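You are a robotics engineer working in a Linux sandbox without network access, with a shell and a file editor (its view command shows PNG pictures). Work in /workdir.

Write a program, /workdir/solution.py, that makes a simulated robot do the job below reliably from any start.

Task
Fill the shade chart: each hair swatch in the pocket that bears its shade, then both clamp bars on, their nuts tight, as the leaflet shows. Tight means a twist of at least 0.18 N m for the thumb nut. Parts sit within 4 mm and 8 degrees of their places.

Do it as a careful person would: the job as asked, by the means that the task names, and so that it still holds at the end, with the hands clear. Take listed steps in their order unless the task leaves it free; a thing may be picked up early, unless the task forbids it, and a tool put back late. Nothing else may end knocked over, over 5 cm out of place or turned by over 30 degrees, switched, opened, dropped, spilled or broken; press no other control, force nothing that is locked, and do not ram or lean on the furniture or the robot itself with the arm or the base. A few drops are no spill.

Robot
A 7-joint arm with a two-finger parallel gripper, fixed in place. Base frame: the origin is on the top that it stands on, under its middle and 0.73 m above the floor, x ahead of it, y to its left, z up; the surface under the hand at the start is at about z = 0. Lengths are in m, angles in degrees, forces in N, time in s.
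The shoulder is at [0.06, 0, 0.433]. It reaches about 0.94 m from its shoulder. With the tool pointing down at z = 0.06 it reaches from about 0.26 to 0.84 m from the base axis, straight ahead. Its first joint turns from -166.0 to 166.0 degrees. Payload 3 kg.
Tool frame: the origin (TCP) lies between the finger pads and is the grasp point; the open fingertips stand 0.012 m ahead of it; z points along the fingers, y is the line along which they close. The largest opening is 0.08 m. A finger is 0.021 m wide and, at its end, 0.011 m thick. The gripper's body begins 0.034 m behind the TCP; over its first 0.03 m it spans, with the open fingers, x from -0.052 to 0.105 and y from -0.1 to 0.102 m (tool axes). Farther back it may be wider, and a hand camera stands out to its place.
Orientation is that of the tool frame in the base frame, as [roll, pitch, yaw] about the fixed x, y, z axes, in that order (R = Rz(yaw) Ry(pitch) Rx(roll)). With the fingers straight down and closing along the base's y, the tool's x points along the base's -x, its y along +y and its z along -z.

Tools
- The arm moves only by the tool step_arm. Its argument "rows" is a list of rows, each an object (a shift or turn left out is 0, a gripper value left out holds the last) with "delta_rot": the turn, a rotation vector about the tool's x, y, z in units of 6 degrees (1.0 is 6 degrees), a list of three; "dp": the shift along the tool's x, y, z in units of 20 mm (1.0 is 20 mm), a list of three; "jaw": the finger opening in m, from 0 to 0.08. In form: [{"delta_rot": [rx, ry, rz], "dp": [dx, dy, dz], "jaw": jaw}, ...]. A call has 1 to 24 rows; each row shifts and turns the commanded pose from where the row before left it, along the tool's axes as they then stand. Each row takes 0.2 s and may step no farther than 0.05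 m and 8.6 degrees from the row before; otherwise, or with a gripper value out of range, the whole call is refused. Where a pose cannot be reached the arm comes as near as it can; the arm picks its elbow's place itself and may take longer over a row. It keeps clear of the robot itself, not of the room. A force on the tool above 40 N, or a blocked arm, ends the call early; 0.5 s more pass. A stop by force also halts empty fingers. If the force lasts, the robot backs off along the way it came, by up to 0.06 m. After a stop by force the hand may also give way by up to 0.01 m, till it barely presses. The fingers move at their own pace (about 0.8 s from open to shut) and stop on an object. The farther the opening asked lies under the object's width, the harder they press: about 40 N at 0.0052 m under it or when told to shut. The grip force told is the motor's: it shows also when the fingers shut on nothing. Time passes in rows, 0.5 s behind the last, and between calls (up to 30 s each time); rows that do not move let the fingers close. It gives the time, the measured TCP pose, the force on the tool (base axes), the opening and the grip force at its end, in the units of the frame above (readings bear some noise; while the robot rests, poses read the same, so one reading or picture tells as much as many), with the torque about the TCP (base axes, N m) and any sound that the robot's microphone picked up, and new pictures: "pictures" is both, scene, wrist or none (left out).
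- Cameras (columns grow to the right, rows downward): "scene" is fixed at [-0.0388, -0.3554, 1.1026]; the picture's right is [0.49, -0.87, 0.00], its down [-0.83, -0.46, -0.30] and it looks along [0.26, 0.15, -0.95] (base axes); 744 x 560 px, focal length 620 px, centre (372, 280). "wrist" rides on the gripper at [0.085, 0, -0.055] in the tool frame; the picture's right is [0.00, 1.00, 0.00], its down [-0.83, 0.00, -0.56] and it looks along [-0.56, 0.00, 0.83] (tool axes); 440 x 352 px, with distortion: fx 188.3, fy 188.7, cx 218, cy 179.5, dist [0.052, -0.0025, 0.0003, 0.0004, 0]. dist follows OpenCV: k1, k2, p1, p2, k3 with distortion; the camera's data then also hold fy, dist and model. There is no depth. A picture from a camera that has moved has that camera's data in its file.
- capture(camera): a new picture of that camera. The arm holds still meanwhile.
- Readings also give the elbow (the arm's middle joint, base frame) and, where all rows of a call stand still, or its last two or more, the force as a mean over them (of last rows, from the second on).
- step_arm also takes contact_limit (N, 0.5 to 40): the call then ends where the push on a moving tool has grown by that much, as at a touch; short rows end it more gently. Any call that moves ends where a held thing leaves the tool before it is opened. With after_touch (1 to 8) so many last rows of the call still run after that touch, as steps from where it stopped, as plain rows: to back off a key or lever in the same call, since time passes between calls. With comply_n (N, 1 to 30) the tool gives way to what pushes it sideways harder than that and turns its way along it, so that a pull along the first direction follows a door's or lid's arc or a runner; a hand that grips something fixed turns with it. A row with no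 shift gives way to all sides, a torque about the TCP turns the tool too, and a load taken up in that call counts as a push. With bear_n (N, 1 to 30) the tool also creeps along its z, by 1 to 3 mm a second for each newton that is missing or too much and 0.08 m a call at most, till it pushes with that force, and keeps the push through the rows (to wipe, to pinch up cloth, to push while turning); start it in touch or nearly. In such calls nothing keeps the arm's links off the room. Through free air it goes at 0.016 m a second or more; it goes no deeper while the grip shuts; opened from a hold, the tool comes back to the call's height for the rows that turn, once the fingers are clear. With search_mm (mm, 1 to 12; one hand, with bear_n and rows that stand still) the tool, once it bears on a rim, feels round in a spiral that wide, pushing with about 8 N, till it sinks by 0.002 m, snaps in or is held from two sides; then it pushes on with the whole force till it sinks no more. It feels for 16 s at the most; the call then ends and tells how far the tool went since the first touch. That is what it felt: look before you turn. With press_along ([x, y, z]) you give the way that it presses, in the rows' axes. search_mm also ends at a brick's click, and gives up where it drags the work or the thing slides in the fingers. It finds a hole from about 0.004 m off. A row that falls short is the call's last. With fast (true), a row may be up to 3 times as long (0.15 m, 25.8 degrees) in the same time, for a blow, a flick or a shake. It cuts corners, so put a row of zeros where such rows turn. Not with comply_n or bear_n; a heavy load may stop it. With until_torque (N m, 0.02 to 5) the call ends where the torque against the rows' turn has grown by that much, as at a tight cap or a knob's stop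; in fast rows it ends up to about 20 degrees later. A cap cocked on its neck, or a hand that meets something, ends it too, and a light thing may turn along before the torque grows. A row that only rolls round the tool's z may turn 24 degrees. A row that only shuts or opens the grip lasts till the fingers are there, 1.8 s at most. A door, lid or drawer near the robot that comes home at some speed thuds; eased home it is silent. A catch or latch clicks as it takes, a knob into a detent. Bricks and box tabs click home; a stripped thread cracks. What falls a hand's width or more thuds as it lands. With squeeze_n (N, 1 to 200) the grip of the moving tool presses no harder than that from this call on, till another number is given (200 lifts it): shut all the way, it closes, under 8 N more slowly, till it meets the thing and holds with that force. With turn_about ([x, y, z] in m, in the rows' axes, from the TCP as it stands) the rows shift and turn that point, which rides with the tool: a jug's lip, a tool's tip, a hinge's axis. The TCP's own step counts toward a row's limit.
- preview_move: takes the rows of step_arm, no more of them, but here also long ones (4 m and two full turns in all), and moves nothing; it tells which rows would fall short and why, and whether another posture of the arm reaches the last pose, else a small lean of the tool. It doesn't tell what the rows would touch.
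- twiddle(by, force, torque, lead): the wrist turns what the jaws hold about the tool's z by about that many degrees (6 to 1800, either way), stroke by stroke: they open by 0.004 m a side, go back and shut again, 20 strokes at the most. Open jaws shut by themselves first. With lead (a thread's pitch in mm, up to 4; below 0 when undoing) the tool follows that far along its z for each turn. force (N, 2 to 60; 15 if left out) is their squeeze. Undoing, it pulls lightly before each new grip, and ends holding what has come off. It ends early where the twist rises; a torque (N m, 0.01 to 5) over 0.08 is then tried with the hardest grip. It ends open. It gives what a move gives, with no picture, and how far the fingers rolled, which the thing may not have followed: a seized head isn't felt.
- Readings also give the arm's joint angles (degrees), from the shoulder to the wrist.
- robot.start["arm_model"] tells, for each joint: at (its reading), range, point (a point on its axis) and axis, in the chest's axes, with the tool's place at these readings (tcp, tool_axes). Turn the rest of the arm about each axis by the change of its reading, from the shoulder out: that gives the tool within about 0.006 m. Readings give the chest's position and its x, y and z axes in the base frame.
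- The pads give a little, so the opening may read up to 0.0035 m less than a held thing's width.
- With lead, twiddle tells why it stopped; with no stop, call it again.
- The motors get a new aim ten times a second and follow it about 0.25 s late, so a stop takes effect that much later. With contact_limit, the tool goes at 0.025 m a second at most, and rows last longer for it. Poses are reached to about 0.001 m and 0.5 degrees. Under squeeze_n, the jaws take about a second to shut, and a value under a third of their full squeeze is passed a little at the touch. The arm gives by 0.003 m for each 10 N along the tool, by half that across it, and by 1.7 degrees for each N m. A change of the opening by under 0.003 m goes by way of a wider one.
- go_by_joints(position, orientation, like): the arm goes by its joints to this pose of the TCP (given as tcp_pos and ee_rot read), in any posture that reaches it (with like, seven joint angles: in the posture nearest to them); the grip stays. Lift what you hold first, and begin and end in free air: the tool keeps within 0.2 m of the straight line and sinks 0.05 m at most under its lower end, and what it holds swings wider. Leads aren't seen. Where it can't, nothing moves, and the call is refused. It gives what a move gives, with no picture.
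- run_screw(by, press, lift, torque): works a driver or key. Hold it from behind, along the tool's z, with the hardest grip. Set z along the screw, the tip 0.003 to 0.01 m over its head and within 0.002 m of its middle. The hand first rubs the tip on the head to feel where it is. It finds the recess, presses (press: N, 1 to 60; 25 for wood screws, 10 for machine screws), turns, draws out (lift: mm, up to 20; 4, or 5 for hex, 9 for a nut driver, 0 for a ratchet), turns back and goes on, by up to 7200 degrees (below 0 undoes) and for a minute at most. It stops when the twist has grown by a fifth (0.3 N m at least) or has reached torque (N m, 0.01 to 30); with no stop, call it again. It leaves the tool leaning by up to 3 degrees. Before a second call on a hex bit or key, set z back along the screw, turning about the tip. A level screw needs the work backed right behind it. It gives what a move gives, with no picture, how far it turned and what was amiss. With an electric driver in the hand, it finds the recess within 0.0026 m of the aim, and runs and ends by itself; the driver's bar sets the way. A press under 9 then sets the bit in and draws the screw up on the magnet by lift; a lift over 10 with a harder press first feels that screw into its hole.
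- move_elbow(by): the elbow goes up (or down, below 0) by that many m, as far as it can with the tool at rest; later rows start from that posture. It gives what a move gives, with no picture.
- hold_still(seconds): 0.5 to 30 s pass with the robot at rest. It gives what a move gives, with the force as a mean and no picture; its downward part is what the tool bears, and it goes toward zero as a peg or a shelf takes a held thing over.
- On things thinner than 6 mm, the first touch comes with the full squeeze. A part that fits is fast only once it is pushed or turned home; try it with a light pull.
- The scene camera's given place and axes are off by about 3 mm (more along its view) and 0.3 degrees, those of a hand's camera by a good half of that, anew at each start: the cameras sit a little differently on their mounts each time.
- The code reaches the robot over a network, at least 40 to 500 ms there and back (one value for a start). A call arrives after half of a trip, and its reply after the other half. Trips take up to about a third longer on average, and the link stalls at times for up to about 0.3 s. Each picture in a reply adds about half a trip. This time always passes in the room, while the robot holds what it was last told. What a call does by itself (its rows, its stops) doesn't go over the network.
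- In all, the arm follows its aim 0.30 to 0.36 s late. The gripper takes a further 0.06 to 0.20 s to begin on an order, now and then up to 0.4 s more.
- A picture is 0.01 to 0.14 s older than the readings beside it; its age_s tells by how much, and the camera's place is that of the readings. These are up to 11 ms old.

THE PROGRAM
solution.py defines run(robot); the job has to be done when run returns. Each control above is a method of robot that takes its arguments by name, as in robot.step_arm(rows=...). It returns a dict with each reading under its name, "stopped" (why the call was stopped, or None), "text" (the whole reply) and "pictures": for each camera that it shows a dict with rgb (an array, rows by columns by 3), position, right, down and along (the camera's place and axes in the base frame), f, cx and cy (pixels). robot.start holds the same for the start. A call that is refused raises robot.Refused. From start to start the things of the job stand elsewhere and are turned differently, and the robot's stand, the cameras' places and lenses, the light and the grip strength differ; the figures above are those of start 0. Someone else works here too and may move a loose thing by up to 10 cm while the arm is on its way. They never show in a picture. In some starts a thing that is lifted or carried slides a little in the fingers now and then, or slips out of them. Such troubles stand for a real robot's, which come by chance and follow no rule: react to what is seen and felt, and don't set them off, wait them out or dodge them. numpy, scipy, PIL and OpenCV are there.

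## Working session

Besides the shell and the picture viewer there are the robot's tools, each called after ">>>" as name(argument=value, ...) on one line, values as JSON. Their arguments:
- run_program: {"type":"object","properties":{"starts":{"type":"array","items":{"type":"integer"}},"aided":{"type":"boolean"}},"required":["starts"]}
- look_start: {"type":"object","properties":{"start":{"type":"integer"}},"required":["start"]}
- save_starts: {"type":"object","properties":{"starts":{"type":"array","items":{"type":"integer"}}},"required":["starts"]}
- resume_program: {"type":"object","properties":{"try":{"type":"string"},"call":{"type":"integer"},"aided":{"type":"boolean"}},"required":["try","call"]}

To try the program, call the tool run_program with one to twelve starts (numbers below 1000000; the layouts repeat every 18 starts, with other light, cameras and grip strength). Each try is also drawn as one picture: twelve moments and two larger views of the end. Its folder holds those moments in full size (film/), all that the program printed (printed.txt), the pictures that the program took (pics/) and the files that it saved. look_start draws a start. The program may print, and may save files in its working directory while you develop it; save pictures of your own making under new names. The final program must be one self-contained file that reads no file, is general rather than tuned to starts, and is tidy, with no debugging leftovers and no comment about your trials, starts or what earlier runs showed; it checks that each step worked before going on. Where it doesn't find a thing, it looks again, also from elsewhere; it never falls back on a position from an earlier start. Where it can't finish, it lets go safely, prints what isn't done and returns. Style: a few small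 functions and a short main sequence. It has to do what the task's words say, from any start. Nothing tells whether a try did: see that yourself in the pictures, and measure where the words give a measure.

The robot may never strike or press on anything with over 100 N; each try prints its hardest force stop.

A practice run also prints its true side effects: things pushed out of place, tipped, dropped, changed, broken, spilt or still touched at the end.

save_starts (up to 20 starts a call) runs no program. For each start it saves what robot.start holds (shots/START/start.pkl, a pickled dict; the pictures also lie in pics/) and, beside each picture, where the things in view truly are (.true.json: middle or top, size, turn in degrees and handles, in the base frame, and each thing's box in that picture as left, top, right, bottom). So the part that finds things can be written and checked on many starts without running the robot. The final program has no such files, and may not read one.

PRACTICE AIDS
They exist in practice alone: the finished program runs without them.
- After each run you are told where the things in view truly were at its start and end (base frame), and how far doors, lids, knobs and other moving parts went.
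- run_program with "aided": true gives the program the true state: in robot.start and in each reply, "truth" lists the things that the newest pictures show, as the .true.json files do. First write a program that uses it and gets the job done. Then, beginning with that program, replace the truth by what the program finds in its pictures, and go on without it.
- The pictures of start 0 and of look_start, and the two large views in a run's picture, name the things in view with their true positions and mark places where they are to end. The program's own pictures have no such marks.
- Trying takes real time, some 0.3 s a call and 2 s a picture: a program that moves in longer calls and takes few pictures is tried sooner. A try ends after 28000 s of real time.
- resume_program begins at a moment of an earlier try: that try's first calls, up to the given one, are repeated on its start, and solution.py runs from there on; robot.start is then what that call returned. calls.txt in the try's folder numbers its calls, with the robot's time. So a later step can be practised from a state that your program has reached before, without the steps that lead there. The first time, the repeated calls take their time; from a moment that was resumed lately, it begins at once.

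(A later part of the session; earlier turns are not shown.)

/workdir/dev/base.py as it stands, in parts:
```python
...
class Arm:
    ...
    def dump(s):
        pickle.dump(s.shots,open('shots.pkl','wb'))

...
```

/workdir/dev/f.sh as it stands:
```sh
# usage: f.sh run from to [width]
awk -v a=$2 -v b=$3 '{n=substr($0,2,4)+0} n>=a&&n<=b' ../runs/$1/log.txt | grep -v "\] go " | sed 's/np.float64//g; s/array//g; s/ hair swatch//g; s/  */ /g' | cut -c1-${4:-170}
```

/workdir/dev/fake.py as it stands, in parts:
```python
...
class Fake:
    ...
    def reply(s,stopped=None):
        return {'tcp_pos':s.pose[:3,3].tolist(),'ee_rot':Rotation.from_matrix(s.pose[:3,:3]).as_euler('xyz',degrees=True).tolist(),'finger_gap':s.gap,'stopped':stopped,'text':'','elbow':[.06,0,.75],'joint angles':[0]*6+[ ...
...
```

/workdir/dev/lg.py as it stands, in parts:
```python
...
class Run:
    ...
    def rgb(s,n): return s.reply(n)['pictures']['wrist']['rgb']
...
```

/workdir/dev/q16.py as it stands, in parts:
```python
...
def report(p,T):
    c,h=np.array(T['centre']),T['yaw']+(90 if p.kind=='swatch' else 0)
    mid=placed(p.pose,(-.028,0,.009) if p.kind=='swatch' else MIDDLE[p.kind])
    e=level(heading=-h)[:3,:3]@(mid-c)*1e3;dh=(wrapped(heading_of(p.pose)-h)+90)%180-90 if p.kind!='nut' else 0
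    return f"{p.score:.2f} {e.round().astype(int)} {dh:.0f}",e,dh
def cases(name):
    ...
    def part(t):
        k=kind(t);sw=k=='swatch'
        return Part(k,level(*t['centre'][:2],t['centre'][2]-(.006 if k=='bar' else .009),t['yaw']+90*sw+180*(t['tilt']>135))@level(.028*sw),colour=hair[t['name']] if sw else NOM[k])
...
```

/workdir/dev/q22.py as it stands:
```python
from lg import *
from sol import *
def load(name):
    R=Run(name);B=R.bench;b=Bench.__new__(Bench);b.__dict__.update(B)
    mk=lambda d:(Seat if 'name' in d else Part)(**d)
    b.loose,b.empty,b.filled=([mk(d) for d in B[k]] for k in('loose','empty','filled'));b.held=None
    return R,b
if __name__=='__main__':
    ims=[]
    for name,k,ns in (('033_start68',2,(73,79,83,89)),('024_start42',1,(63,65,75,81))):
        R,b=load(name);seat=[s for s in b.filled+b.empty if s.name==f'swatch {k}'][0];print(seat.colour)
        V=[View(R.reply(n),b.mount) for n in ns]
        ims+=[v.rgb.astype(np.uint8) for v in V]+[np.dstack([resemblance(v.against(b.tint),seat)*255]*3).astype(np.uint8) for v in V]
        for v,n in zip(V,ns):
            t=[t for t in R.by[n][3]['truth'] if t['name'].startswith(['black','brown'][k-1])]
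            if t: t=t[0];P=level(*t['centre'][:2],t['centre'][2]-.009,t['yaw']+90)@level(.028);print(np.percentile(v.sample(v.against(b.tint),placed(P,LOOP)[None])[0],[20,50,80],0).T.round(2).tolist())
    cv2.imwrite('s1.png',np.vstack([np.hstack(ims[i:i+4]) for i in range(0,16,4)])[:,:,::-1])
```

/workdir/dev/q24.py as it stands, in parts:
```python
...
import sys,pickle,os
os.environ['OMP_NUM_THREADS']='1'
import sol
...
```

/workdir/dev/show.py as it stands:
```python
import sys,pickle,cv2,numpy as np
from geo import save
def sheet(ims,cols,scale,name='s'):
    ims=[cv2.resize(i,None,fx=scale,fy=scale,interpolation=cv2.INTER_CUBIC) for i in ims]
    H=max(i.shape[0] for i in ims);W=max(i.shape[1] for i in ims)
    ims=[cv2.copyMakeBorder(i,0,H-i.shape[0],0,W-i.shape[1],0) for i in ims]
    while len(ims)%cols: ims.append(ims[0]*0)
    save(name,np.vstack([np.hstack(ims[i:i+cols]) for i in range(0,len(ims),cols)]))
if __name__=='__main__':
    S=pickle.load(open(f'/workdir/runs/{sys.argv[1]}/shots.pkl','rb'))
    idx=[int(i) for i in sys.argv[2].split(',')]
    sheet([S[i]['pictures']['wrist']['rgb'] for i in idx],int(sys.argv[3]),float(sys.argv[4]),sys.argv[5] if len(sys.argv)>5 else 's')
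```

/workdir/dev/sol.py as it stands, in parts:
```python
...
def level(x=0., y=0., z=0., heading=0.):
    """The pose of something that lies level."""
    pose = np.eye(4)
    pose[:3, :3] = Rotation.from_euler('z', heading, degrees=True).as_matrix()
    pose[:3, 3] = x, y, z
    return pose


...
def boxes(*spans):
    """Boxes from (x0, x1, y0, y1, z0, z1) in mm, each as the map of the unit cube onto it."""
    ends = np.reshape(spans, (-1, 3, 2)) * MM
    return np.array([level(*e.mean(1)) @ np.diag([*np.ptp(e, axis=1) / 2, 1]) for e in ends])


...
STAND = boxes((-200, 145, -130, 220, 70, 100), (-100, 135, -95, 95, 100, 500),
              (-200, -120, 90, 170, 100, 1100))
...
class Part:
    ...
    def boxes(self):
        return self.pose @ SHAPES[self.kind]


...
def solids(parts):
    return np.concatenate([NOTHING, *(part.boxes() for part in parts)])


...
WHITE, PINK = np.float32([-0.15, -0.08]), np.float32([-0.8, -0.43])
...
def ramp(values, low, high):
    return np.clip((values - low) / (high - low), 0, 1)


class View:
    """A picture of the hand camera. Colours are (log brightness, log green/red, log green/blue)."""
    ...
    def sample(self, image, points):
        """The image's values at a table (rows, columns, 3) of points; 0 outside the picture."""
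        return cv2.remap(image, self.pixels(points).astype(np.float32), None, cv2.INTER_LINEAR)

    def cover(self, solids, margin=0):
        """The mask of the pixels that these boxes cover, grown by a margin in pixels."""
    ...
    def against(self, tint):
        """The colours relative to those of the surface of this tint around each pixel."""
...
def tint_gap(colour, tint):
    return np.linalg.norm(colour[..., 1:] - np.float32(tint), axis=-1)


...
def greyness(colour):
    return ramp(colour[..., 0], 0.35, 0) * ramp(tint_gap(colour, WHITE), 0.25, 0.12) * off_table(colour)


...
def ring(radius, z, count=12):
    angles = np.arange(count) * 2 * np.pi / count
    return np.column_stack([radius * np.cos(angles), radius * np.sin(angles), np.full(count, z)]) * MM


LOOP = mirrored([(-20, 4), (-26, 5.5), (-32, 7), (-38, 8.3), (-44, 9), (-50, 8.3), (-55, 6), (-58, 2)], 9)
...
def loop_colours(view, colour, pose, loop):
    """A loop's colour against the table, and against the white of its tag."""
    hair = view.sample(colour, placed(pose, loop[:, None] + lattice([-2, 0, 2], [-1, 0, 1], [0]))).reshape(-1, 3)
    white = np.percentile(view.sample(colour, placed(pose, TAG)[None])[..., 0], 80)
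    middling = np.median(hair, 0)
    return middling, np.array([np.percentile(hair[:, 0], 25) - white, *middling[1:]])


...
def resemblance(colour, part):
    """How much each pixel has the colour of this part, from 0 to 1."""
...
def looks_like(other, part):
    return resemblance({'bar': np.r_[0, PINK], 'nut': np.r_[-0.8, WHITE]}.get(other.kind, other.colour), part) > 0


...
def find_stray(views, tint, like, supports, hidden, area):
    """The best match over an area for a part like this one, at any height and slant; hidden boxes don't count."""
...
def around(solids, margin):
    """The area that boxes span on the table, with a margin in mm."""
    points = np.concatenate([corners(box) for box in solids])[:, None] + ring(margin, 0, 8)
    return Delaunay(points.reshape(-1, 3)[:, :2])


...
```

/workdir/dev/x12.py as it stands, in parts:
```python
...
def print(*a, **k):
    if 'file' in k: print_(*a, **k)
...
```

```bash
cd /workdir/dev; sh f.sh 036_start68 715 930 | grep -v PREVIEW | head -50; echo; sh f.sh 036_start72 780 900 | grep -v PREVIEW| head -30; echo; sh f.sh 036_start43 368 560 | grep -v PREVIEW| head -30
```

```text
[ 717 1510.3] lowered [ 0.22 -0.03 6. ] [0.7, -0.8, 0.1]
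[ 718 1511.7] ===== near nut
[ 721 1518.9] seen nut [ 373.71 -363.37] -0.0 0.9859 ('thumb nut', ([ 0.4, -0.1]), (112.0))
[ 721 1518.9] grip 0 20.0 0.0 0.04
[ 727 1527.5] gripped 0.0245
[ 727 1527.5] slide -1.1 ('thumb nut', ([-0.1, 0.4]), (67.1))
[ 728 1527.5] DROP 10 22
[ 729 1533.4] SETBACK near nut it has slipped out of the fingers
[ 729 1533.4] RECOVER near nut 1
[ 754 1581.7] stray near nut 0.6911 [352.92 57.68 29.89] 170.1972 ('thumb nut', ([-17.9, -88.2]), (-25.8))
[ 762 1596.8] stray near nut 0.6278 [350.84 56.66 30.63] 45.5833 ('thumb nut', ([-15.6, -87.7]), (-150.4))
[ 762 1596.8] fetch 0 [ 0. 0. 14.] [ 11.02 0.3 0.04 -25.44 -0. ]
[ 768 1608.0] gripped 0.0
[ 769 1609.9] SETBACK in recover near nut the fingers closed to 0 mm
[ 806 1679.4] stray near nut 0.6301 [ 458.57 -169.39 6.79] 92.8601 ('thumb nut', ([ 0.9, -3.3]), (-169.1))
[ 806 1679.4] stray near nut 0.6692 [ 458.4 -170.01 6.93] 65.0124 ('thumb nut', ([ 1.5, -3.4]), (163.0))
[ 806 1679.4] fetch 95 [ 0. 0. 26.94] [-23.11 0.43 0.03 193.12 40. ]
[ 812 1708.7] gripped 0.0
[ 813 1710.4] SETBACK in recover near nut the fingers closed to 0 mm
[ 873 1830.7] stray near nut 0.6449 [ 461.86 -169.43 6.96] 86.0797 ('thumb nut', ([-0.1, -4.2]), (-176.9))
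[ 873 1830.7] stray near nut 0.6713 [ 462.23 -169.31 6.46] -45.0032 ('thumb nut', ([-0.2, -3.8]), (52.0))
[ 873 1830.7] SETBACK in recover near nut there is no room for the fingers where it has fallen
[ 873 1830.7] UNWIND [-37.8 19. 19.2 163.1 81.7 9.2 -1. ] [(-23.57283628404191), -8, 0, 152, 0, 36, 0]
[ 928 1960.0] stray near nut 0.6245 [ 462.08 -170.11 6.74] -87.5923 ('thumb nut', ([ 0.6, -3.9]), (9.4))
[ 928 1960.0] stray near nut 0.6677 [ 461.99 -169.98 6.68] 79.5289 ('thumb nut', ([ 0.5, -4. ]), (176.5))
[ 928 1960.0] SETBACK in recover near nut there is no room for the fingers where it has fallen
[ 928 1960.0] RECOVERED near nut None
[ 928 1960.0] ===== near nut
[ 928 1960.0] SETBACK near nut it is not to be seen
[ 928 1960.0] RECOVER near nut 2

[ 781 1606.1] gripped 0.0255
[ 781 1606.1] slide -0.1 ('thumb nut', ([-0.4, -0.1]), (10.7))
[ 782 1606.1] DROP 13 20
[ 783 1611.3] SETBACK near nut it has slipped out of the fingers
[ 783 1611.3] RECOVER near nut 1
[ 807 1655.9] stray near nut 0.6769 [352.73 -10.57 28.87] 91.8362 ('thumb nut', ([ 10.5, -92.1]), (-86.2))
[ 817 1673.1] stray near nut 0.6275 [354.93 -12.15 27.93] 147.3187 ('thumb nut', ([ 8.2, -90.6]), (-30.7))
[ 817 1673.1] fetch 74 [ 0. 0. 23.64] [ -2.36 0.3 0.05 -15.32 30. ]
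[ 823 1688.2] gripped 0.0
[ 824 1689.9] SETBACK in recover near nut the fingers closed to 0 mm
[ 864 1762.8] stray near nut 0.5776 [352.19 -10.88 28.69] 175.9822 ('thumb nut', ([ 11. , -91.8]), (-2.0))
[ 872 1781.2] stray near nut 0.5339 [354.16 -13.05 29.92] 130.1076 ('thumb nut', ([ 9. , -89.7]), (-47.9))
[ 872 1781.2] stray near nut 0.5041 [354.51 -12.69 29.27] -146.6565 ('thumb nut', ([ 8.6, -90.1]), (35.3))
[ 880 1802.9] stray near nut 0.5401 [356.01 -13.3 28.14] -34.6515 ('thumb nut', ([ 7.1, -89.5]), (147.3))
[ 880 1802.9] stray near nut 0.5027 [354.86 -12.96 29.16] 31.1659 ('thumb nut', ([ 8.3, -89.8]), (-146.8))
[ 888 1826.1] stray near nut 0.5465 [354.65 -13.83 28.85] 49.1099 ('thumb nut', ([ 8.5, -88.9]), (-128.9))
[ 888 1826.1] fetch 2 [ 0. 0. 16.31] [-2.69 0.29 0.05 -8.2 15. ]
[ 894 1840.9] gripped 0.0001
[ 895 1842.7] SETBACK in recover near nut the fingers closed to 0 mm
[ 896 1844.0] UNWIND [-16.5 23. 8.7 159.9 -11.6 12.7 15.1] [(-2.792226874173907), -8, 0, 152, 0, 36, 0]

[ 368 837.6] gripped 0.0169
[ 368 837.6] slide -0.1 ('teal', ([0.7, 0.6]), (-1.2))
[ 369 837.6] DROP 16 24
[ 370 844.3] SETBACK swatch 11 it has slipped out of the fingers
[ 370 844.3] RECOVER swatch 11 1
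[ 394 896.7] stray swatch 11 0.3072 [ 278.82 -123.17 48.32] 66.8902 ('teal', ([-3.3, 31.3]), (-95.1))
[ 402 912.1] stray swatch 11 0.349 [ 336.07 -112.45 13.79] -24.199 ('cream', ([-21.3, 24.7]), (-16.2))
[ 402 912.1] stray swatch 11 0.3188 [ 274.87 -121.87 48.07] 71.7482 ('teal', ([ 0.9, 31.3]), (-90.3))
[ 410 930.5] stray swatch 11 0.3545 [ 273.4 -123.7 47.75] 72.4064 ('teal', ([ 1.7, 33.5]), (-89.6))
[ 410 930.5] stray swatch 11 0.3349 [ 272.53 -123.93 47.83] 74.5348 ('teal', ([ 2.5, 34. ]), (-87.5))
[ 418 952.1] stray swatch 11 0.3647 [ 273.78 -124.04 47.76] 71.5894 ('teal', ([ 1.2, 33.7]), (-90.4))
[ 418 952.1] SETBACK in recover swatch 11 it is nowhere to be seen
[ 455 1034.9] stray swatch 11 0.2689 [ 337.21 -110.4 10.52] -20.7159 ('cream', ([-20.5, 26.9]), (-12.7))
[ 463 1053.2] stray swatch 11 0.333 [ 337.17 -109.34 12.72] -20.5358 ('cream', ([-20.7, 28. ]), (-12.5))
[ 463 1053.2] stray swatch 11 0.2809 [ 275.68 -121.22 47.32] 71.1128 ('teal', ([ 0.3, 30.4]), (-90.9))
[ 471 1075.6] stray swatch 11 0.3245 [ 335.45 -112.93 22.84] -25.4046 ('cream', ([-21.9, 24.2]), (-17.4))
[ 471 1075.6] stray swatch 11 0.2998 [ 274.92 -121.37 48.26] 71.6994 ('teal', ([ 1. , 30.8]), (-90.3))
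[ 479 1101.4] stray swatch 11 0.3365 [ 275.35 -122.22 47.76] 70.8941 ('teal', ([ 0.3, 31.5]), (-91.1))
[ 479 1101.4] SETBACK in recover swatch 11 it is nowhere to be seen
[ 479 1101.4] UNWIND [-52.3 -1.4 15.2 159.5 0.3 41.7 0.1] [(-37.31736616230586), -8, 0, 152, 0, 36, 0]
[ 533 1224.4] stray swatch 11 0.2785 [ 337.11 -110.57 10.31] -20.9823 ('cream', ([-20.5, 26.7]), (-13.0))
[ 541 1245.8] stray swatch 11 0.3367 [ 337.13 -108.84 10.37] -19.8705 ('cream', ([-20.8, 28.4]), (-11.9))
[ 541 1245.8] stray swatch 11 0.2804 [ 277.21 -122.52 48.36] 68.9758 ('teal', ([-1.6, 31.2]), (-93.0))
[ 549 1272.2] stray swatch 11 0.3301 [ 275.37 -123.98 47.7 ] 70.3673 ('teal', ([-0.3, 33.2]), (-91.6))
[ 549 1272.2] stray swatch 11 0.2819 [ 337.1 -110.62 10.4 ] -21.0341 ('cream', ([-20.5, 26.7]), (-13.0))
[ 557 1296.2] stray swatch 11 0.3405 [ 337.18 -108.91 10.72] -19.8135 ('cream', ([-20.7, 28.4]), (-11.8))
[ 557 1296.2] SETBACK in recover swatch 11 it is nowhere to be seen
[ 557 1296.2] UNWIND [-26.1 -0.8 4.3 159. 0.1 41.8 -0.3] [(-21.92534416432574), -8, 0, 152, 0, 36, 0]
```

```bash
cd /workdir/dev; cat lg.py; python - <<'EOF'
from lg import *
for name,a,b,key in (('036_start68',729,880,'nut'),('036_start72',783,830,'nut'),('036_start43',370,420,'teal')):
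    R=Run(name);print(name,[n for n in R.files if a<=n<=b]);last=None
    for n in R.files:
        if a<=n<=b:
            t=[(t['centre'],t['yaw'],t.get('tilt')) for t in R.by[n][3].get('truth',[]) if key in t['name']]
            if t!=last and t: print(n,t);last=t
EOF
```

```text
import pickle,glob,cv2,numpy as np,sys
from show import sheet
class Run:
    def __init__(s,name):
        s.dir=glob.glob(f'/workdir/runs/{name}*')[0] if not name.startswith('/') else name
        d=pickle.load(open(s.dir+'/log.pkl','rb'));s.log=d['log'];s.bench=d['bench']
        files=sorted(glob.glob(s.dir+'/pics/*_wrist.png'),key=lambda f:int(f.split('/')[-1].split('_')[0]))
        P=[e for e in s.log if e[3].get('pictures') and 'wrist' in e[3]['pictures']]
        files=files[len(files)-len(P):]
        s.files={e[0]:f for e,f in zip(P,files)};s.by={e[0]:e for e in s.log}
    def reply(s,n):
        r=s.by[n][3]
        if n in s.files: r['pictures']['wrist']['rgb']=cv2.imread(s.files[n])[:,:,::-1].copy()
        return r
    def rgb(s,n): return s.reply(n)['pictures']['wrist']['rgb']
    def calls(s,a,b):
        for n,name,k,r in s.log:
            if a<=n<=b and name!='preview_move':
                print(n,r['clock'],name,len(k.get('rows',[])),{x:y for x,y in k.items() if x not in('rows','press_along')},r['tcp_pos'],r['ee_rot'],r['wrist_force'],r['ft_torque'],r['finger_gap'],r['gripper_force'],(r['stopped'] or '')[:60],[l for l in r['text'].split('\n') if not l.startswith(('clock','tcp','ee_','wrist','ft_','finger','gripper','joint','elbow','chest','stopped','picture','truth'))])

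def newleaf(B):
    import sol
    F=B['leaflet'][0].copy();F[:3,:3]/=np.linalg.norm(F[:3,:3],axis=0)
    return F@sol.level(z=-.1415)@sol.twist(turn=(0,-20,0))@sol.LEAFLET
if __name__=='__main__':
    R=Run(sys.argv[1])
    if sys.argv[2]=='calls': R.calls(int(sys.argv[3]),int(sys.argv[4]))
    elif sys.argv[2]=='list': print(list(R.files))
    else:
        ims=[R.rgb(int(n)).copy() for n in sys.argv[2].split(',')]
        if len(sys.argv)>5:
            x0,y0,x1,y1=map(int,sys.argv[5].split(','));ims=[i[y0:y1,x0:x1].copy() for i in ims]
        sheet(ims,int(sys.argv[3]),float(sys.argv[4]),'s1')
036_start68 [729, 731, 733, 735, 737, 739, 741, 743, 745, 747, 749, 751, 753, 756, 758, 760, 762, 768, 771, 773, 775, 777, 779, 781, 783, 785, 787, 789, 791, 793, 796, 798, 800, 802, 804, 806, 812, 817, 820, 823, 826, 829, 831, 833, 836, 838, 840, 842, 845, 848, 850, 852, 854, 856, 859, 863, 865, 867, 869, 871, 873, 876, 878, 880]
729 [([0.36, -0.032, 0.056], -164.0, 0), ([0.462, -0.169, 0.009], -98.0, 180)]
812 [([0.36, -0.032, 0.056], -164.0, 0), ([0.466, -0.17, 0.009], -97.0, 180)]
036_start72 [783, 785, 787, 789, 791, 793, 795, 797, 799, 801, 803, 805, 807, 809, 811, 814, 817, 823, 826, 828, 830]
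783 [([0.36, -0.103, 0.056], 178.0, 0), ([0.299, -0.17, 0.031], -180.0, 180)]
036_start43 [370, 372, 374, 376, 378, 380, 382, 384, 386, 388, 390, 392, 394, 396, 398, 400, 402, 404, 406, 408, 410, 412, 414, 416, 418, 420]
370 [([0.312, -0.101, 0.017], 72.0, 174)]
```

```bash
cd /workdir/dev; python - <<'EOF'
from lg import *
ims=[]
for name,ns in (('036_start68',(756,760,802)),('036_start72',(809,811,814)),('036_start43',(396,400,408))):
    R=Run(name);ims+=[R.rgb(n).copy() for n in ns]
sheet(ims,3,1.3,'s1')
EOF
```

```text
(no output)
```

View /workdir/dev/s1.png

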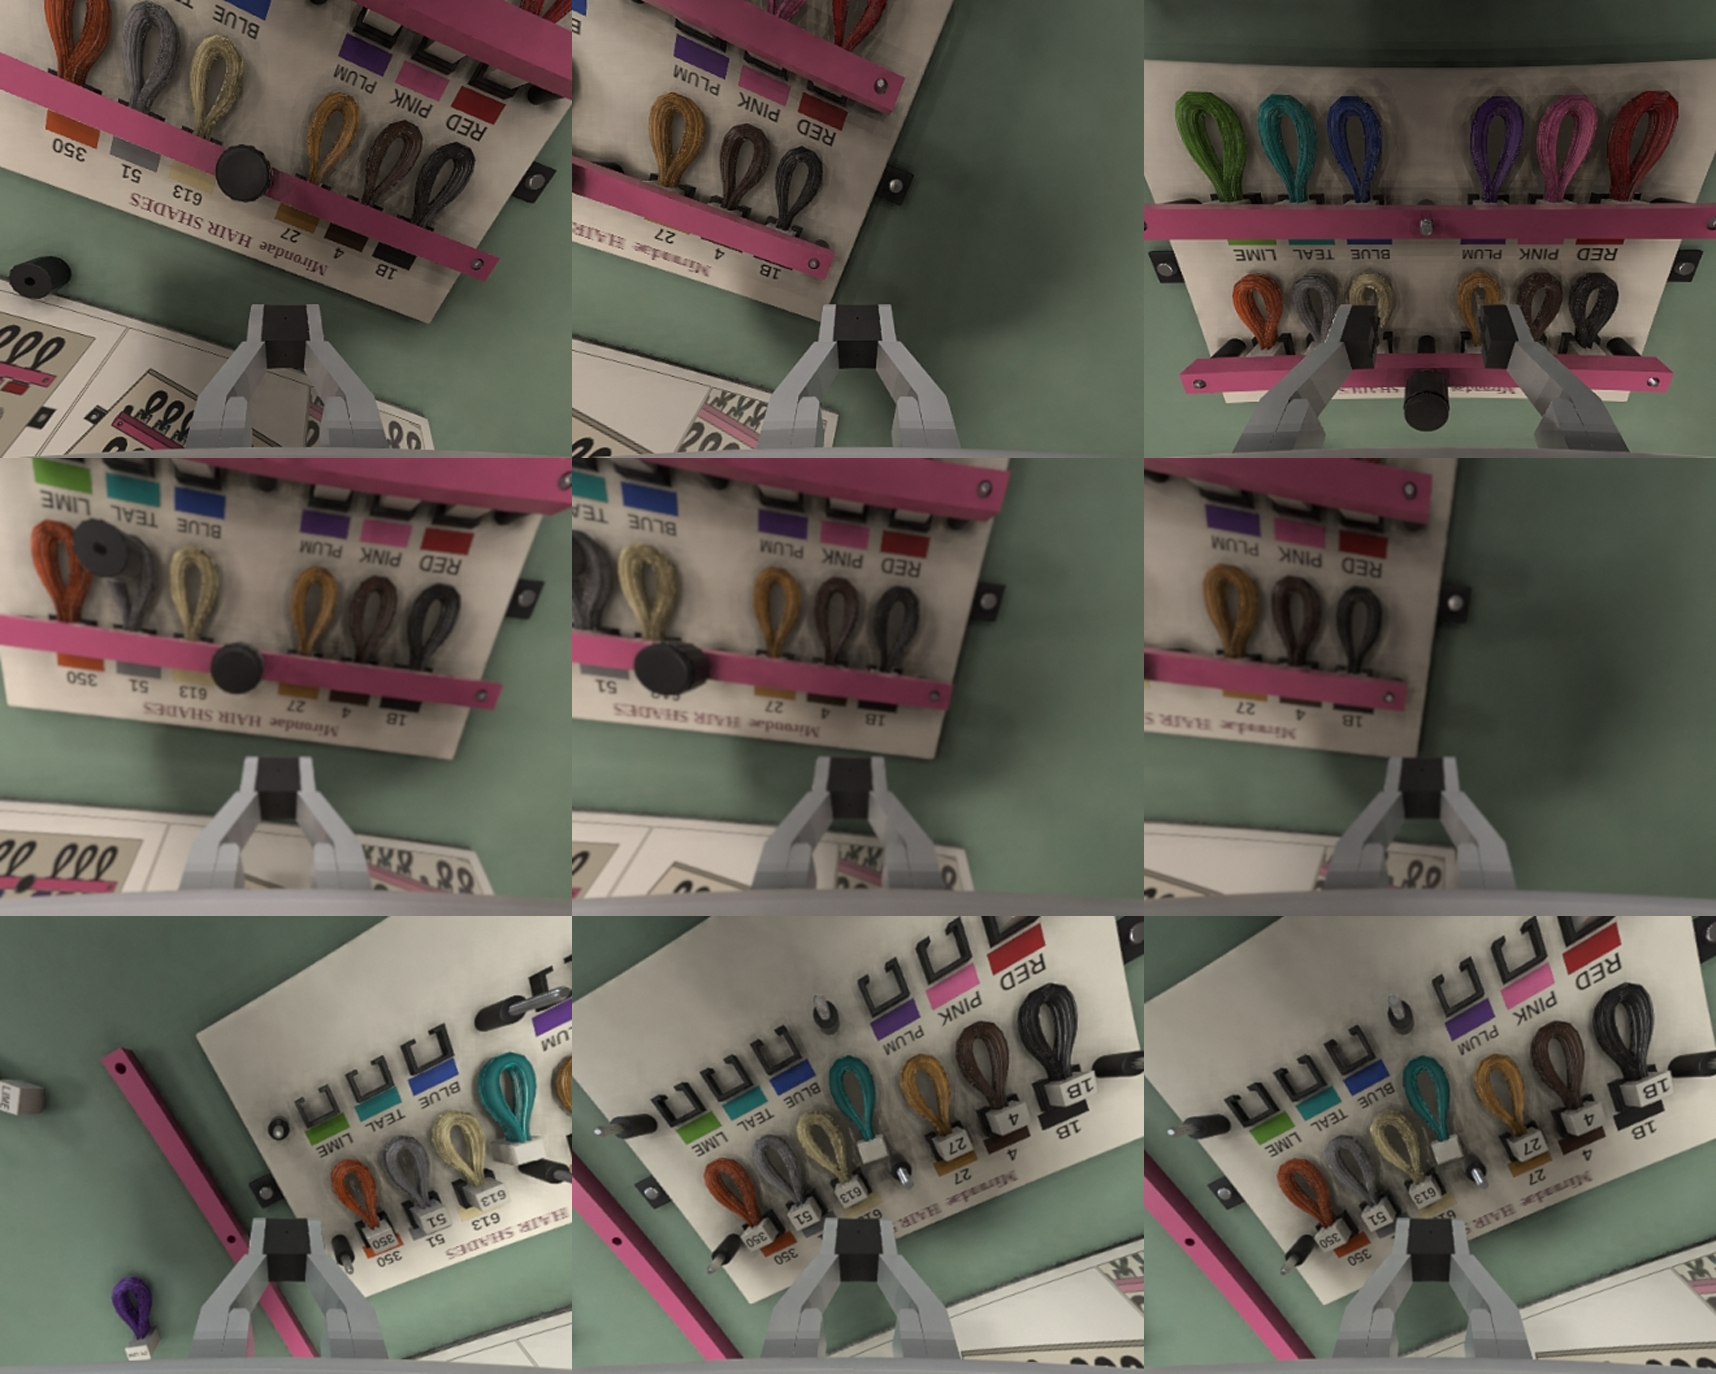

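```bash
cd /workdir/dev; cat > q31.py <<'EOF'
from q22 import *
ims=[];maps=[]
for name,sn,ns,pt,ref in (('036_start68','near nut',(743,802),(.462,-.169,.018),721),('036_start72','near nut',(801,809),(.299,-.17,.04),775),('036_start43','swatch 11',(388,400),(.298,-.098,.02),362)):
    R,b=load(name);seat=[s for s in b.filled+b.empty if s.name==sn][0];print(name,seat.colour,b.tint)
    for n in ns:
        v=View(R.reply(n),b.mount);c=v.against(b.tint)
        print(n,np.percentile(v.sample(c,(ring(8,0,24)+pt)[None])[0],[20,50,80],0).T.round(2).tolist())
        alike=[p for p in b.loose+b.filled if looks_like(p,seat)]
        m=1-v.cover(solids(alike),1)
        ims.append(v.rgb.astype(np.uint8));r=resemblance(c,seat)*255
        maps.append(np.dstack([r,r*m,r*m+60*(1-m)]).clip(0,255).astype(np.uint8))
    print([getattr(p,'name',p.kind) for p in alike])
sheet(ims[:2]+maps[:2]+ims[2:4]+maps[2:4]+ims[4:]+maps[4:],4,1,'s1')
EOF
python q31.py
```

```text
036_start68 None [0.09 0.16]
743 [[-0.71, -0.59, -0.49], [-0.19, -0.18, -0.17], [-0.12, -0.11, -0.1]]
802 [[0.0, 0.0, 0.0], [0.0, 0.0, 0.0], [0.0, 0.0, 0.0]]
['swatch 1', 'swatch 4', 'swatch 5', 'swatch 2', 'far nut']
036_start72 None [0.1  0.15]
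801 [[0.0, 0.0, 0.0], [0.0, 0.0, 0.0], [0.0, 0.0, 0.0]]
809 [[-0.72, -0.69, -0.64], [-0.16, -0.16, -0.15], [-0.14, -0.13, -0.13]]
['nut', 'swatch 1', 'swatch 2', 'swatch 5', 'far nut']
036_start43 [-0.34  0.98 -0.13] [0.14 0.15]
388 [[0.07, 0.23, 0.34], [-0.12, 0.41, 0.58], [-0.11, -0.09, -0.04]]
400 [[-0.11, 0.03, 0.07], [-0.15, 0.24, 0.58], [-0.11, -0.09, -0.03]]
[]
```

View /workdir/dev/s1.png

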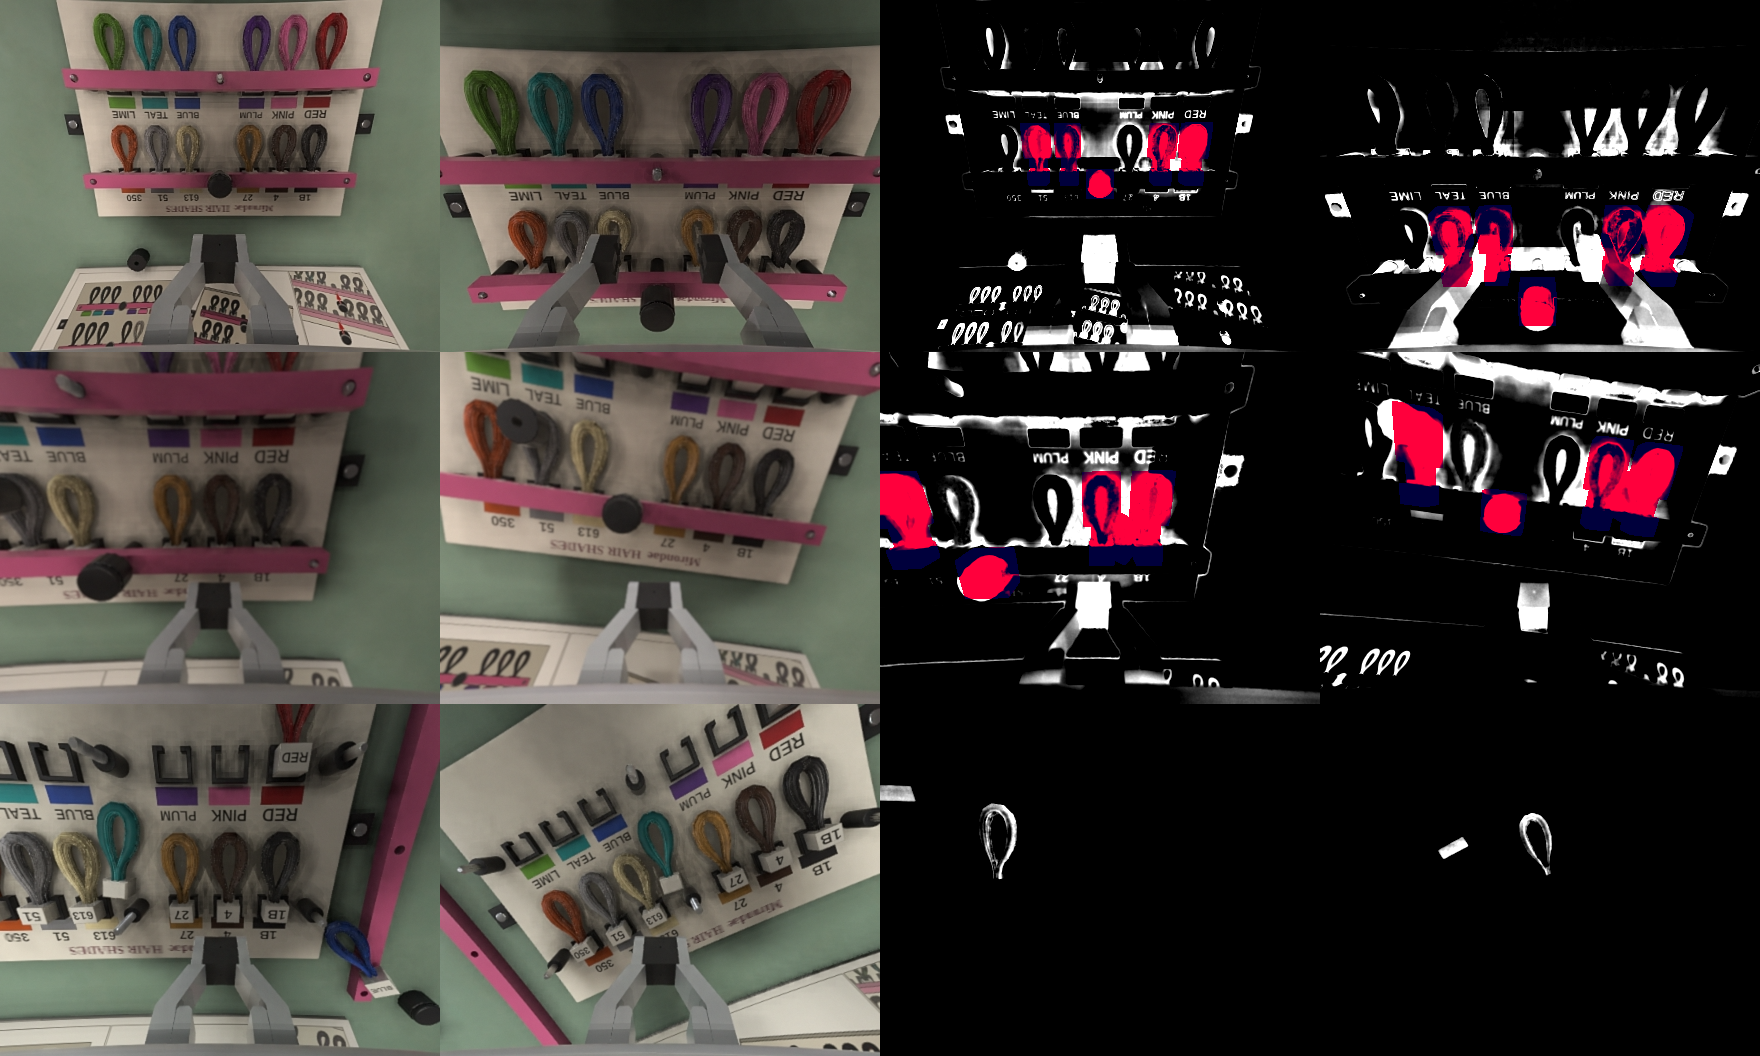

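```bash
cd /workdir/dev; grep -l "cases.pkl" *.py; cat q23.py; cat q16.py | head -30; ls ../runs | cut -c1-3 | sort | uniq -c | tr '\n' ' '; ls -la cases.pkl
```

```text
q23.py
q24.py
"""collects the stray cases of all stress runs into cases.pkl"""
from q16 import *
import glob
def close_colour(name,b,T):
    R=Run(name)
    for l in open(R.dir+'/log.txt'):
        if '] seen swatch' in l and f"'{T['name']}'" in l:
            n=max(k for k in R.files if k<=int(l[1:5]));v=View(R.reply(n),b.mount)
            t=[t for t in R.by[n][3]['truth'] if t['name']==T['name']]
            if not t or t[0]['tilt']>3: continue
            P=level(*t[0]['centre'][:2],0,t[0]['yaw']+90)@level(.028)
            return loop_colours(v,v.against(b.tint),P,LOOP)[0]
out=[]
for d in sorted(glob.glob('../runs/02[124]_*')+glob.glob('../runs/033_*')):
    name=d.split('/')[-1]
    try:
        for b,T,like,others,far,close in cases(name):
            if like.kind!='swatch' or T['name'].split()[0] not in 'black brown cream grey gold': continue
            if sum(c['name']==name and c['T']['name']==T['name'] and np.linalg.norm(np.array(c['T']['centre'])-T['centre'])<.003 for c in out): continue
            rep=lambda v:dict(pictures={'wrist':v.lens},tool=v.tool,free=v.free.astype(np.uint8))
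            out.append(dict(name=name,T=T,like=like,near=close_colour(name,b,T),others=others,far=[rep(v) for v in far],close=[rep(v) for v in close],
                tint=b.tint,mount=b.mount,board=b.board,chart=b.chart,leaflet=b.leaflet,table=b.table.points))
            print(name,T['name'][:6],T['centre'],T['tilt'],like.colour,out[-1]['near'],len(far),len(close),flush=True)
    except Exception as e: print(name,'ERR',repr(e)[:80])
pickle.dump(out,open('cases.pkl','wb'))
"""stray finder benchmark on run 021 (drops.pkl) and 022"""
from lg import *
from sol import *
import time,os
ORDER='black brown gold cream grey orange red pink purple blue teal green'.split()
NOM={'bar':np.float32([0,*PINK]),'nut':np.float32([-.8,*WHITE])}
def kind(t): return ([k for k in SHAPES if k in t['name']]+[None])[0]
def report(p,T):
    c,h=np.array(T['centre']),T['yaw']+(90 if p.kind=='swatch' else 0)
    mid=placed(p.pose,(-.028,0,.009) if p.kind=='swatch' else MIDDLE[p.kind])
    e=level(heading=-h)[:3,:3]@(mid-c)*1e3;dh=(wrapped(heading_of(p.pose)-h)+90)%180-90 if p.kind!='nut' else 0
    return f"{p.score:.2f} {e.round().astype(int)} {dh:.0f}",e,dh
def cases(name):
    R=Run(name);B=R.bench;fs=list(R.files);L=open(R.dir+'/log.txt').read().split('\n')
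    b=Bench.__new__(Bench);b.__dict__.update(B);b.filled=[];b.leaflet=newleaf(B)
    view=lambda n:View(R.reply(n),B['mount'])
    V=[view(n) for n in fs[:6]];P=b.sightings(V);b.table=around([b.board[0],*solids(P)],20)
    T0=[t for n in fs[:6] for t in R.by[n][3]['truth'] if kind(t)=='swatch']
    hair={min(T0,key=lambda t:np.linalg.norm(placed(p.pose,(-.028,0,0))[:2]-t['centre'][:2]))['name']:p.colour for p in P if p.kind=='swatch'}
    def part(t):
        k=kind(t);sw=k=='swatch'
        return Part(k,level(*t['centre'][:2],t['centre'][2]-(.006 if k=='bar' else .009),t['yaw']+90*sw+180*(t['tilt']>135))@level(.028*sw),colour=hair[t['name']] if sw else NOM[k])
    def seated(t):
        x,y,z=placed(np.linalg.inv(b.chart),t['centre'])*1e3
        if kind(t)=='swatch': return any(abs(x+28-px)<4 and abs(y-py)<4 for px,py in POCKETS) and abs(z-19)<2 and t['tilt']<10
        return z>33 and abs(y)<4 and abs(abs(x)-52.5)<4
    def truths(ns):
        D={}
        for n in ns:
            for t in R.by[n][3]['truth']:
      1 002       1 003       1 004       1 005       1 006       9 007       9 008       9 009       2 010       1 011       3 012       1 013       2 014       4 015       1 016       4 017       1 018       4 019      10 020      10 021      10 022      12 023       8 024       1 025       1 026       1 027       1 028       2 029       2 030       3 031      12 032       8 033       1 035       8 036 -rw-r--r-- 1 agent agent 415341763 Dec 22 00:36 cases.pkl
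```

```bash
cd /workdir/dev; sed -n 30,70p q16.py
```

```text
            for t in R.by[n][3]['truth']:
                if kind(t): D[t['name'],tuple(np.round(t['centre'],2))]=t
        return list(D.values())
    odd=lambda t:not seated(t) and not(t['centre'][2]<.0095 and t['tilt']<3)
    if name.startswith('021'):
        nall=[int(l[1:5]) for l in L if 'ALL' in l][0];last=[n for n in fs if n>nall];TA=truths(last)
        for d in pickle.load(open(R.dir+'/drops.pkl','rb')):
            T=[t for t in TA if t['name']==d['truth']['name'] and np.linalg.norm(np.array(t['centre'])-d['truth']['centre'])<.003]
            if T and odd(T[0]): yield b,T[0],part(T[0]),[part(t) for t in TA if t is not T[0]],[view(n) for n in last],[view(n) for n in [n for n in fs if n>d['n']][:3] if R.by[n][3]['tcp_pos'][2]<.13 and np.linalg.norm(np.array(R.by[n][3]['tcp_pos'][:2])-T[0]['centre'][:2])<.05]
    else:
        done=[];r=0
        for i,l in enumerate(L):
            if ' RECOVER ' in l or 'in recover' in l: r=int(l[1:5])
            if '] stray' in l and '] stray' not in prev:
                n1=int(l[1:5]);n2=[int(m[1:5]) for m in L[i+1:] if 'stray' in m or 'SETBACK' in m][0]
                far=[n for n in fs if r<n<=n1];far=[n for n in far if R.by[n][3]['tcp_pos'][2]>.29][:6]+[n for n in far if R.by[n][3]['tcp_pos'][2]<.2][-6:]
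                TA=truths(far);w=l.split('stray ')[1].split()
                for T in TA:
                    if (T['name'].split()[0]==ORDER[int(w[1])-1] if w[0]=='swatch' else kind(T)==w[1] and odd(T)) and not any(np.linalg.norm(np.array(T['centre'])-c)<.003 for c in done):
                        done.append(T['centre'])
                        yield b,T,part(T),[part(t) for t in TA if t is not T],[view(n) for n in far],[view(n) for n in fs if n1<n<=n2]
            if any(k in l for k in ('] stray','SETBACK','fetch','RECOVER')): prev=l
if __name__=='__main__':
  for name in sys.argv[1:]:
    for b,T,like,others,far,close in cases(name):
        sup=np.concatenate([b.board,solids(others)]);hid=np.concatenate([b.leaflet,STAND,solids(o for o in others if looks_like(o,like))])
        if os.environ.get('DULL') and T['name'].split()[0] not in 'black brown cream grey thumb': continue
        f=find_stray(far,b.tint,like,sup,hid,b.table)
        ok=np.linalg.norm(report(f,T)[1][:2])<40
        g=find_stray(far+close,b.tint,like,sup,hid,around((f if ok else like).boxes(),40))
        r,e,dh=report(g,T)
        print(f"{name[2]}/{name[9:]} {T['name'][:6]:6s} z{T['centre'][2]*1e3:.0f} t{T['tilt']} | {f.score:.2f}{'' if ok else ' MISS'} | {len(close)} {r}",'BAD' if np.abs(e[:2]).max()>4.5 or abs(e[2]-(3 if T['tilt']>135 else -1))>4.5 or 12<abs(dh)<(80 if T['tilt']==90 else 99) else '',flush=True)
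```

```bash
cd /workdir/dev; cat > q32.py <<'EOF'
"""collects all stray cases compactly into cases2.pkl"""
import os,sys
os.environ['OMP_NUM_THREADS']='1'
import q16
from q16 import *
import glob
_V=View.__init__
def init(s,r,m): _V(s,r,m);s.reply=r
View.__init__=init
def nears(name,b):
    R=Run(name);D={}
    for l in open(R.dir+'/log.txt'):
        if '] seen swatch' in l and "('" in l:
            nm=l.split("('")[1].split("'")[0]
            if nm in D: continue
            n=max(k for k in R.files if k<=int(l[1:5]));t=[t for t in R.by[n][3]['truth'] if t['name']==nm]
            if not t or t[0]['tilt']>3: continue
            v=View(R.reply(n),b.mount);P=level(*t[0]['centre'][:2],0,t[0]['yaw']+90)@level(.028)
            D[nm]=loop_colours(v,v.against(b.tint),P,LOOP)[0]
    return D
out=[]
for d in sorted(sum((glob.glob(f'../runs/{p}_*') for p in sys.argv[2:]),[])):
    name=d.split('/')[-1];N=None
    try:
        for b,T,like,others,far,close in cases(name):
            if sum(c['name']==name and c['T']['name']==T['name'] and np.linalg.norm(np.array(c['T']['centre'])-T['centre'])<.003 for c in out): continue
            N=N or nears(name,b)
            if like.kind=='swatch' and T['name'] in N: like.colour=np.r_[like.colour[0],N[T['name']][1:]]
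            rep=lambda v:{'pictures':{'wrist':{**v.lens,'rgb':cv2.imencode('.png',v.lens['rgb'])[1]}},**{k:v.reply[k] for k in('tcp_pos','ee_rot','finger_gap')}}
            out.append(dict(name=name,T=T,like=like,others=others,far=[rep(v) for v in far],close=[rep(v) for v in close],
                tint=b.tint,mount=b.mount,board=b.board,chart=b.chart,leaflet=b.leaflet,table=b.table.points))
    except Exception as e: print(name,'ERR',repr(e)[:80])
pickle.dump(out,open(sys.argv[1],'wb'))
import collections;print(collections.Counter(c['T']['name'].split()[0] for c in out))
EOF
python q32.py cA.pkl 021 022 035 & python q32.py cB.pkl 024 033 036; wait; ls -la c[AB].pkl
```

```text
021_start18 ERR FileNotFoundError(2, 'No such file or directory')
021_start28 ERR FileNotFoundError(2, 'No such file or directory')
Counter({'thumb': 16, 'clamp': 12, 'purple': 7, 'red': 6, 'blue': 6, 'cream': 5, 'gold': 5, 'black': 5, 'brown': 5, 'green': 3, 'grey': 3, 'orange': 3, 'teal': 2, 'pink': 1})
024_start41 ERR ValueError("invalid literal for int() with base 10: ' Fil'")
024_start44 ERR ValueError("invalid literal for int() with base 10: ' Fil'")
033_start43 ERR ValueError("invalid literal for int() with base 10: ' Fil'")
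033_start44 ERR ValueError("invalid literal for int() with base 10: ' Fil'")
036_start43 ERR ValueError("invalid literal for int() with base 10: ' Fil'")
036_start68 ERR ValueError("invalid literal for int() with base 10: ' Fil'")
036_start72 ERR ValueError("invalid literal for int() with base 10: ' Fil'")
Counter({'clamp': 24, 'pink': 13, 'thumb': 10, 'orange': 8, 'gold': 7, 'grey': 7, 'cream': 6, 'red': 6, 'black': 6, 'teal': 6, 'purple': 6, 'brown': 6, 'green': 4, 'blue': 3})
-rw-r--r-- 1 agent agent 248687783 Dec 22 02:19 cA.pkl
-rw-r--r-- 1 agent agent 379799087 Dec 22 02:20 cB.pkl
```

```bash
cd /workdir/dev; cat > q33.py <<'EOF'
"""variants of the stray finder on cA/cB: q33.py file kinds variants"""
import sys,pickle,os
os.environ['OMP_NUM_THREADS']='1'
import sol
from sol import *
from q16 import report
cv2.setNumThreads(1)
_res=sol.resemblance
def view(d,c):
    d=dict(d);d['pictures']={'wrist':{**d['pictures']['wrist'],'rgb':cv2.imdecode(d['pictures']['wrist']['rgb'],1)}}
    v=View(d,c['mount']);col=v.against(c['tint']);v.against=lambda t:col.copy();return v
def nut(k): return lambda colour,part:greyness(colour+np.float32([k,0,0]))
def pale(k,allow=.25):
    def resemblance(colour,part):
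        own=part.colour[1:]-WHITE
        share=np.clip((colour[...,1:]-WHITE)@own/(own@own),1-k,1)
        gap=colour-np.r_[part.colour[0],WHITE];gap[...,1:]-=share[...,None]*own
        if part.colour[0]<-.5: gap[...,0]=np.maximum(gap[...,0]-allow,0)
        gap=np.linalg.norm(gap*(.25,1,1),axis=-1)
        return ramp(gap/(.12+.25*tint_gap(part.colour,WHITE)),1.2,.6).astype(np.float32)
    return resemblance
VAR={'0':_res,'n5':nut(.5),'n6':nut(.6),'n7':nut(.7),'p2':pale(.2),'p3':pale(.3)}
def go(file,kinds,vs,ghost=True):
    for c in pickle.load(open(file,'rb')):
        T=c['T'];nm=T['name'].split()[0];like=c['like']
        if nm not in kinds and like.kind not in kinds: continue
        far,close=([view(d,c) for d in c[k]] for k in('far','close'));row=[]
        for var in vs:
            sol.resemblance=VAR[var]
            sup=np.concatenate([c['board'],solids(c['others'])]);hid=np.concatenate([c['leaflet'],STAND,solids(o for o in c['others'] if looks_like(o,like))])
            table=Delaunay(c['table'])
            f=find_stray(far,c['tint'],like,sup,hid,table);ok=np.linalg.norm(report(f,T)[1][:2])<40
            g=find_stray(far+close,c['tint'],like,sup,hid,around((f if ok else like).boxes(),40 if ok else 15))
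            big=like.pose@boxes((-70,10,-20,20,-5,26) if like.kind=='swatch' else (-18,18,-18,18,-5,24))
            w=find_stray(far,c['tint'],like,np.concatenate([sup]),np.concatenate([hid,big]),table).score if ghost else 0
            r,e,dh=report(g,T);bad=np.abs(e[:2]).max()>4.5 or abs(e[2]-(3 if T['tilt']>135 and nm!='thumb' else -1))>4.5 or 12<abs(dh)<(80 if T['tilt']==90 else 99)
            row.append(f"{f.score:.2f}{' ' if ok else 'M'}{g.score:.2f}{'B' if bad else ' '}{w:.2f}")
        print(f"{nm[:3]} {c['name'][1:3]}/{c['name'][9:]:2s} z{T['centre'][2]*1e3:2.0f} {len(close)} |",' | '.join(row),flush=True)
if __name__=='__main__': go(sys.argv[1],sys.argv[2].split(','),sys.argv[3].split(','))
EOF
python q33.py cA.pkl nut 0,n5,n6,n7 > vA.txt 2>&1 & python q33.py cB.pkl nut 0,n5,n6,n7 > vB.txt 2>&1; wait; cat vA.txt vB.txt
```

```text
Still running in the background as job /tmp/bash_jobs.1000/59b6fdff1525 (pid 7170).
```

```bash
cd /workdir/dev; cat vA.txt vB.txt
```

```text
thu 21/19 z19 3 | 0.77 0.79 0.54 | 0.65 0.48 0.41 | 0.54 0.32 0.38 | 0.43 0.20B0.35
thu 21/19 z13 1 | 0.54M0.60B0.54 | 0.42 0.53 0.41 | 0.39 0.49 0.38 | 0.36 0.42 0.35
thu 21/20 z13 3 | 0.79 0.64B0.51 | 0.74 0.42B0.37 | 0.69 0.33B0.30 | 0.64 0.24B0.28
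thu 21/21 z19 3 | 0.84 0.89 0.46 | 0.77 0.85 0.40 | 0.73 0.78 0.36 | 0.65 0.60 0.34
thu 21/21 z25 3 | 0.79 0.86 0.46 | 0.76 0.82 0.39 | 0.73 0.78B0.36 | 0.69 0.72 0.34
thu 21/22 z19 3 | 0.80 0.87 0.46 | 0.77 0.86 0.39 | 0.75 0.85 0.40 | 0.71 0.83B0.34
thu 21/22 z19 3 | 0.66 0.71 0.45 | 0.61 0.70 0.39 | 0.58 0.68 0.40 | 0.50 0.61 0.34
thu 21/23 z31 3 | 0.56M0.44B0.56 | 0.38M0.36B0.38 | 0.34M0.34B0.34 | 0.31M0.34B0.31
thu 21/23 z31 3 | 0.54 0.70B0.55 | 0.73 0.75 0.38 | 0.69 0.73B0.34 | 0.60 0.67 0.31
thu 21/24 z19 1 | 0.82 0.86B0.60 | 0.76 0.82 0.37 | 0.72 0.79 0.32 | 0.66 0.70 0.28
thu 21/24 z31 3 | 0.77 0.80B0.60 | 0.74 0.81B0.37 | 0.73 0.81B0.32 | 0.71 0.80B0.28
thu 21/34 z13 0 | 0.58M0.34 0.58 | 0.55M0.33 0.55 | 0.50M0.30 0.50 | 0.41M0.25 0.41
thu 21/34 z19 3 | 0.78 0.84 0.58 | 0.70 0.73 0.55 | 0.63 0.63B0.50 | 0.55 0.46B0.41
thu 21/7  z19 3 | 0.69 0.68 0.51 | 0.62 0.49 0.39 | 0.60 0.38 0.35 | 0.57 0.26B0.33
thu 21/7  z 9 0 | 0.51M0.34B0.51 | 0.39M0.14 0.39 | 0.35M0.09 0.35 | 0.33M0.06 0.33
thu 22/22 z24 4 | 0.70M0.64B0.70 | 0.63M0.48B0.63 | 0.56M0.41B0.56 | 0.45M0.31B0.45
thu 24/40 z50 4 | 0.84 0.87B0.67 | 0.83 0.84B0.58 | 0.80 0.82B0.50 | 0.76 0.81B0.41
thu 24/42 z50 4 | 0.88 0.95B0.74 | 0.86 0.88 0.61 | 0.83 0.81 0.47 | 0.79 0.70 0.39
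thu 24/45 z19 4 | 0.69M0.59B0.69 | 0.58M0.55B0.58 | 0.49 0.53B0.48 | 0.46 0.50B0.38
thu 33/67 z19 2 | 0.87 0.90B0.71 | 0.85 0.84B0.55 | 0.81 0.78B0.44 | 0.76 0.71 0.37
thu 33/68 z31 4 | 0.70 0.73B0.51 | 0.69 0.74B0.50 | 0.67 0.73 0.50 | 0.68 0.75 0.49
thu 33/69 z13 4 | 0.60M0.69 0.60 | 0.61 0.69 0.43 | 0.60 0.69 0.35 | 0.59 0.68 0.30
thu 33/71 z31 4 | 0.80 0.84B0.71 | 0.76 0.71 0.61 | 0.75 0.64 0.51 | 0.73 0.53 0.40
thu 36/68 z 9 4 | 0.71M0.63B0.71 | 0.64M0.59B0.64 | 0.56M0.51B0.56 | 0.47M0.38B0.47
thu 36/68 z 9 0 | 0.57M0.50B0.57 | 0.48 0.50B0.38 | 0.47 0.50B0.33 | 0.38 0.40B0.29
thu 36/72 z31 4 | 0.69M0.44B0.69 | 0.60M0.44B0.60 | 0.75 0.80 0.52 | 0.75 0.79 0.45
```

```bash
cd /workdir/dev; python q33.py cA.pkl swatch 0,p3 > vA.txt 2>&1 & python q33.py cB.pkl swatch 0,p3 > vB.txt 2>&1; wait
```

```text
Still running in the background as job /tmp/bash_jobs.1000/17958b9b6ab8 (pid 7309).
```

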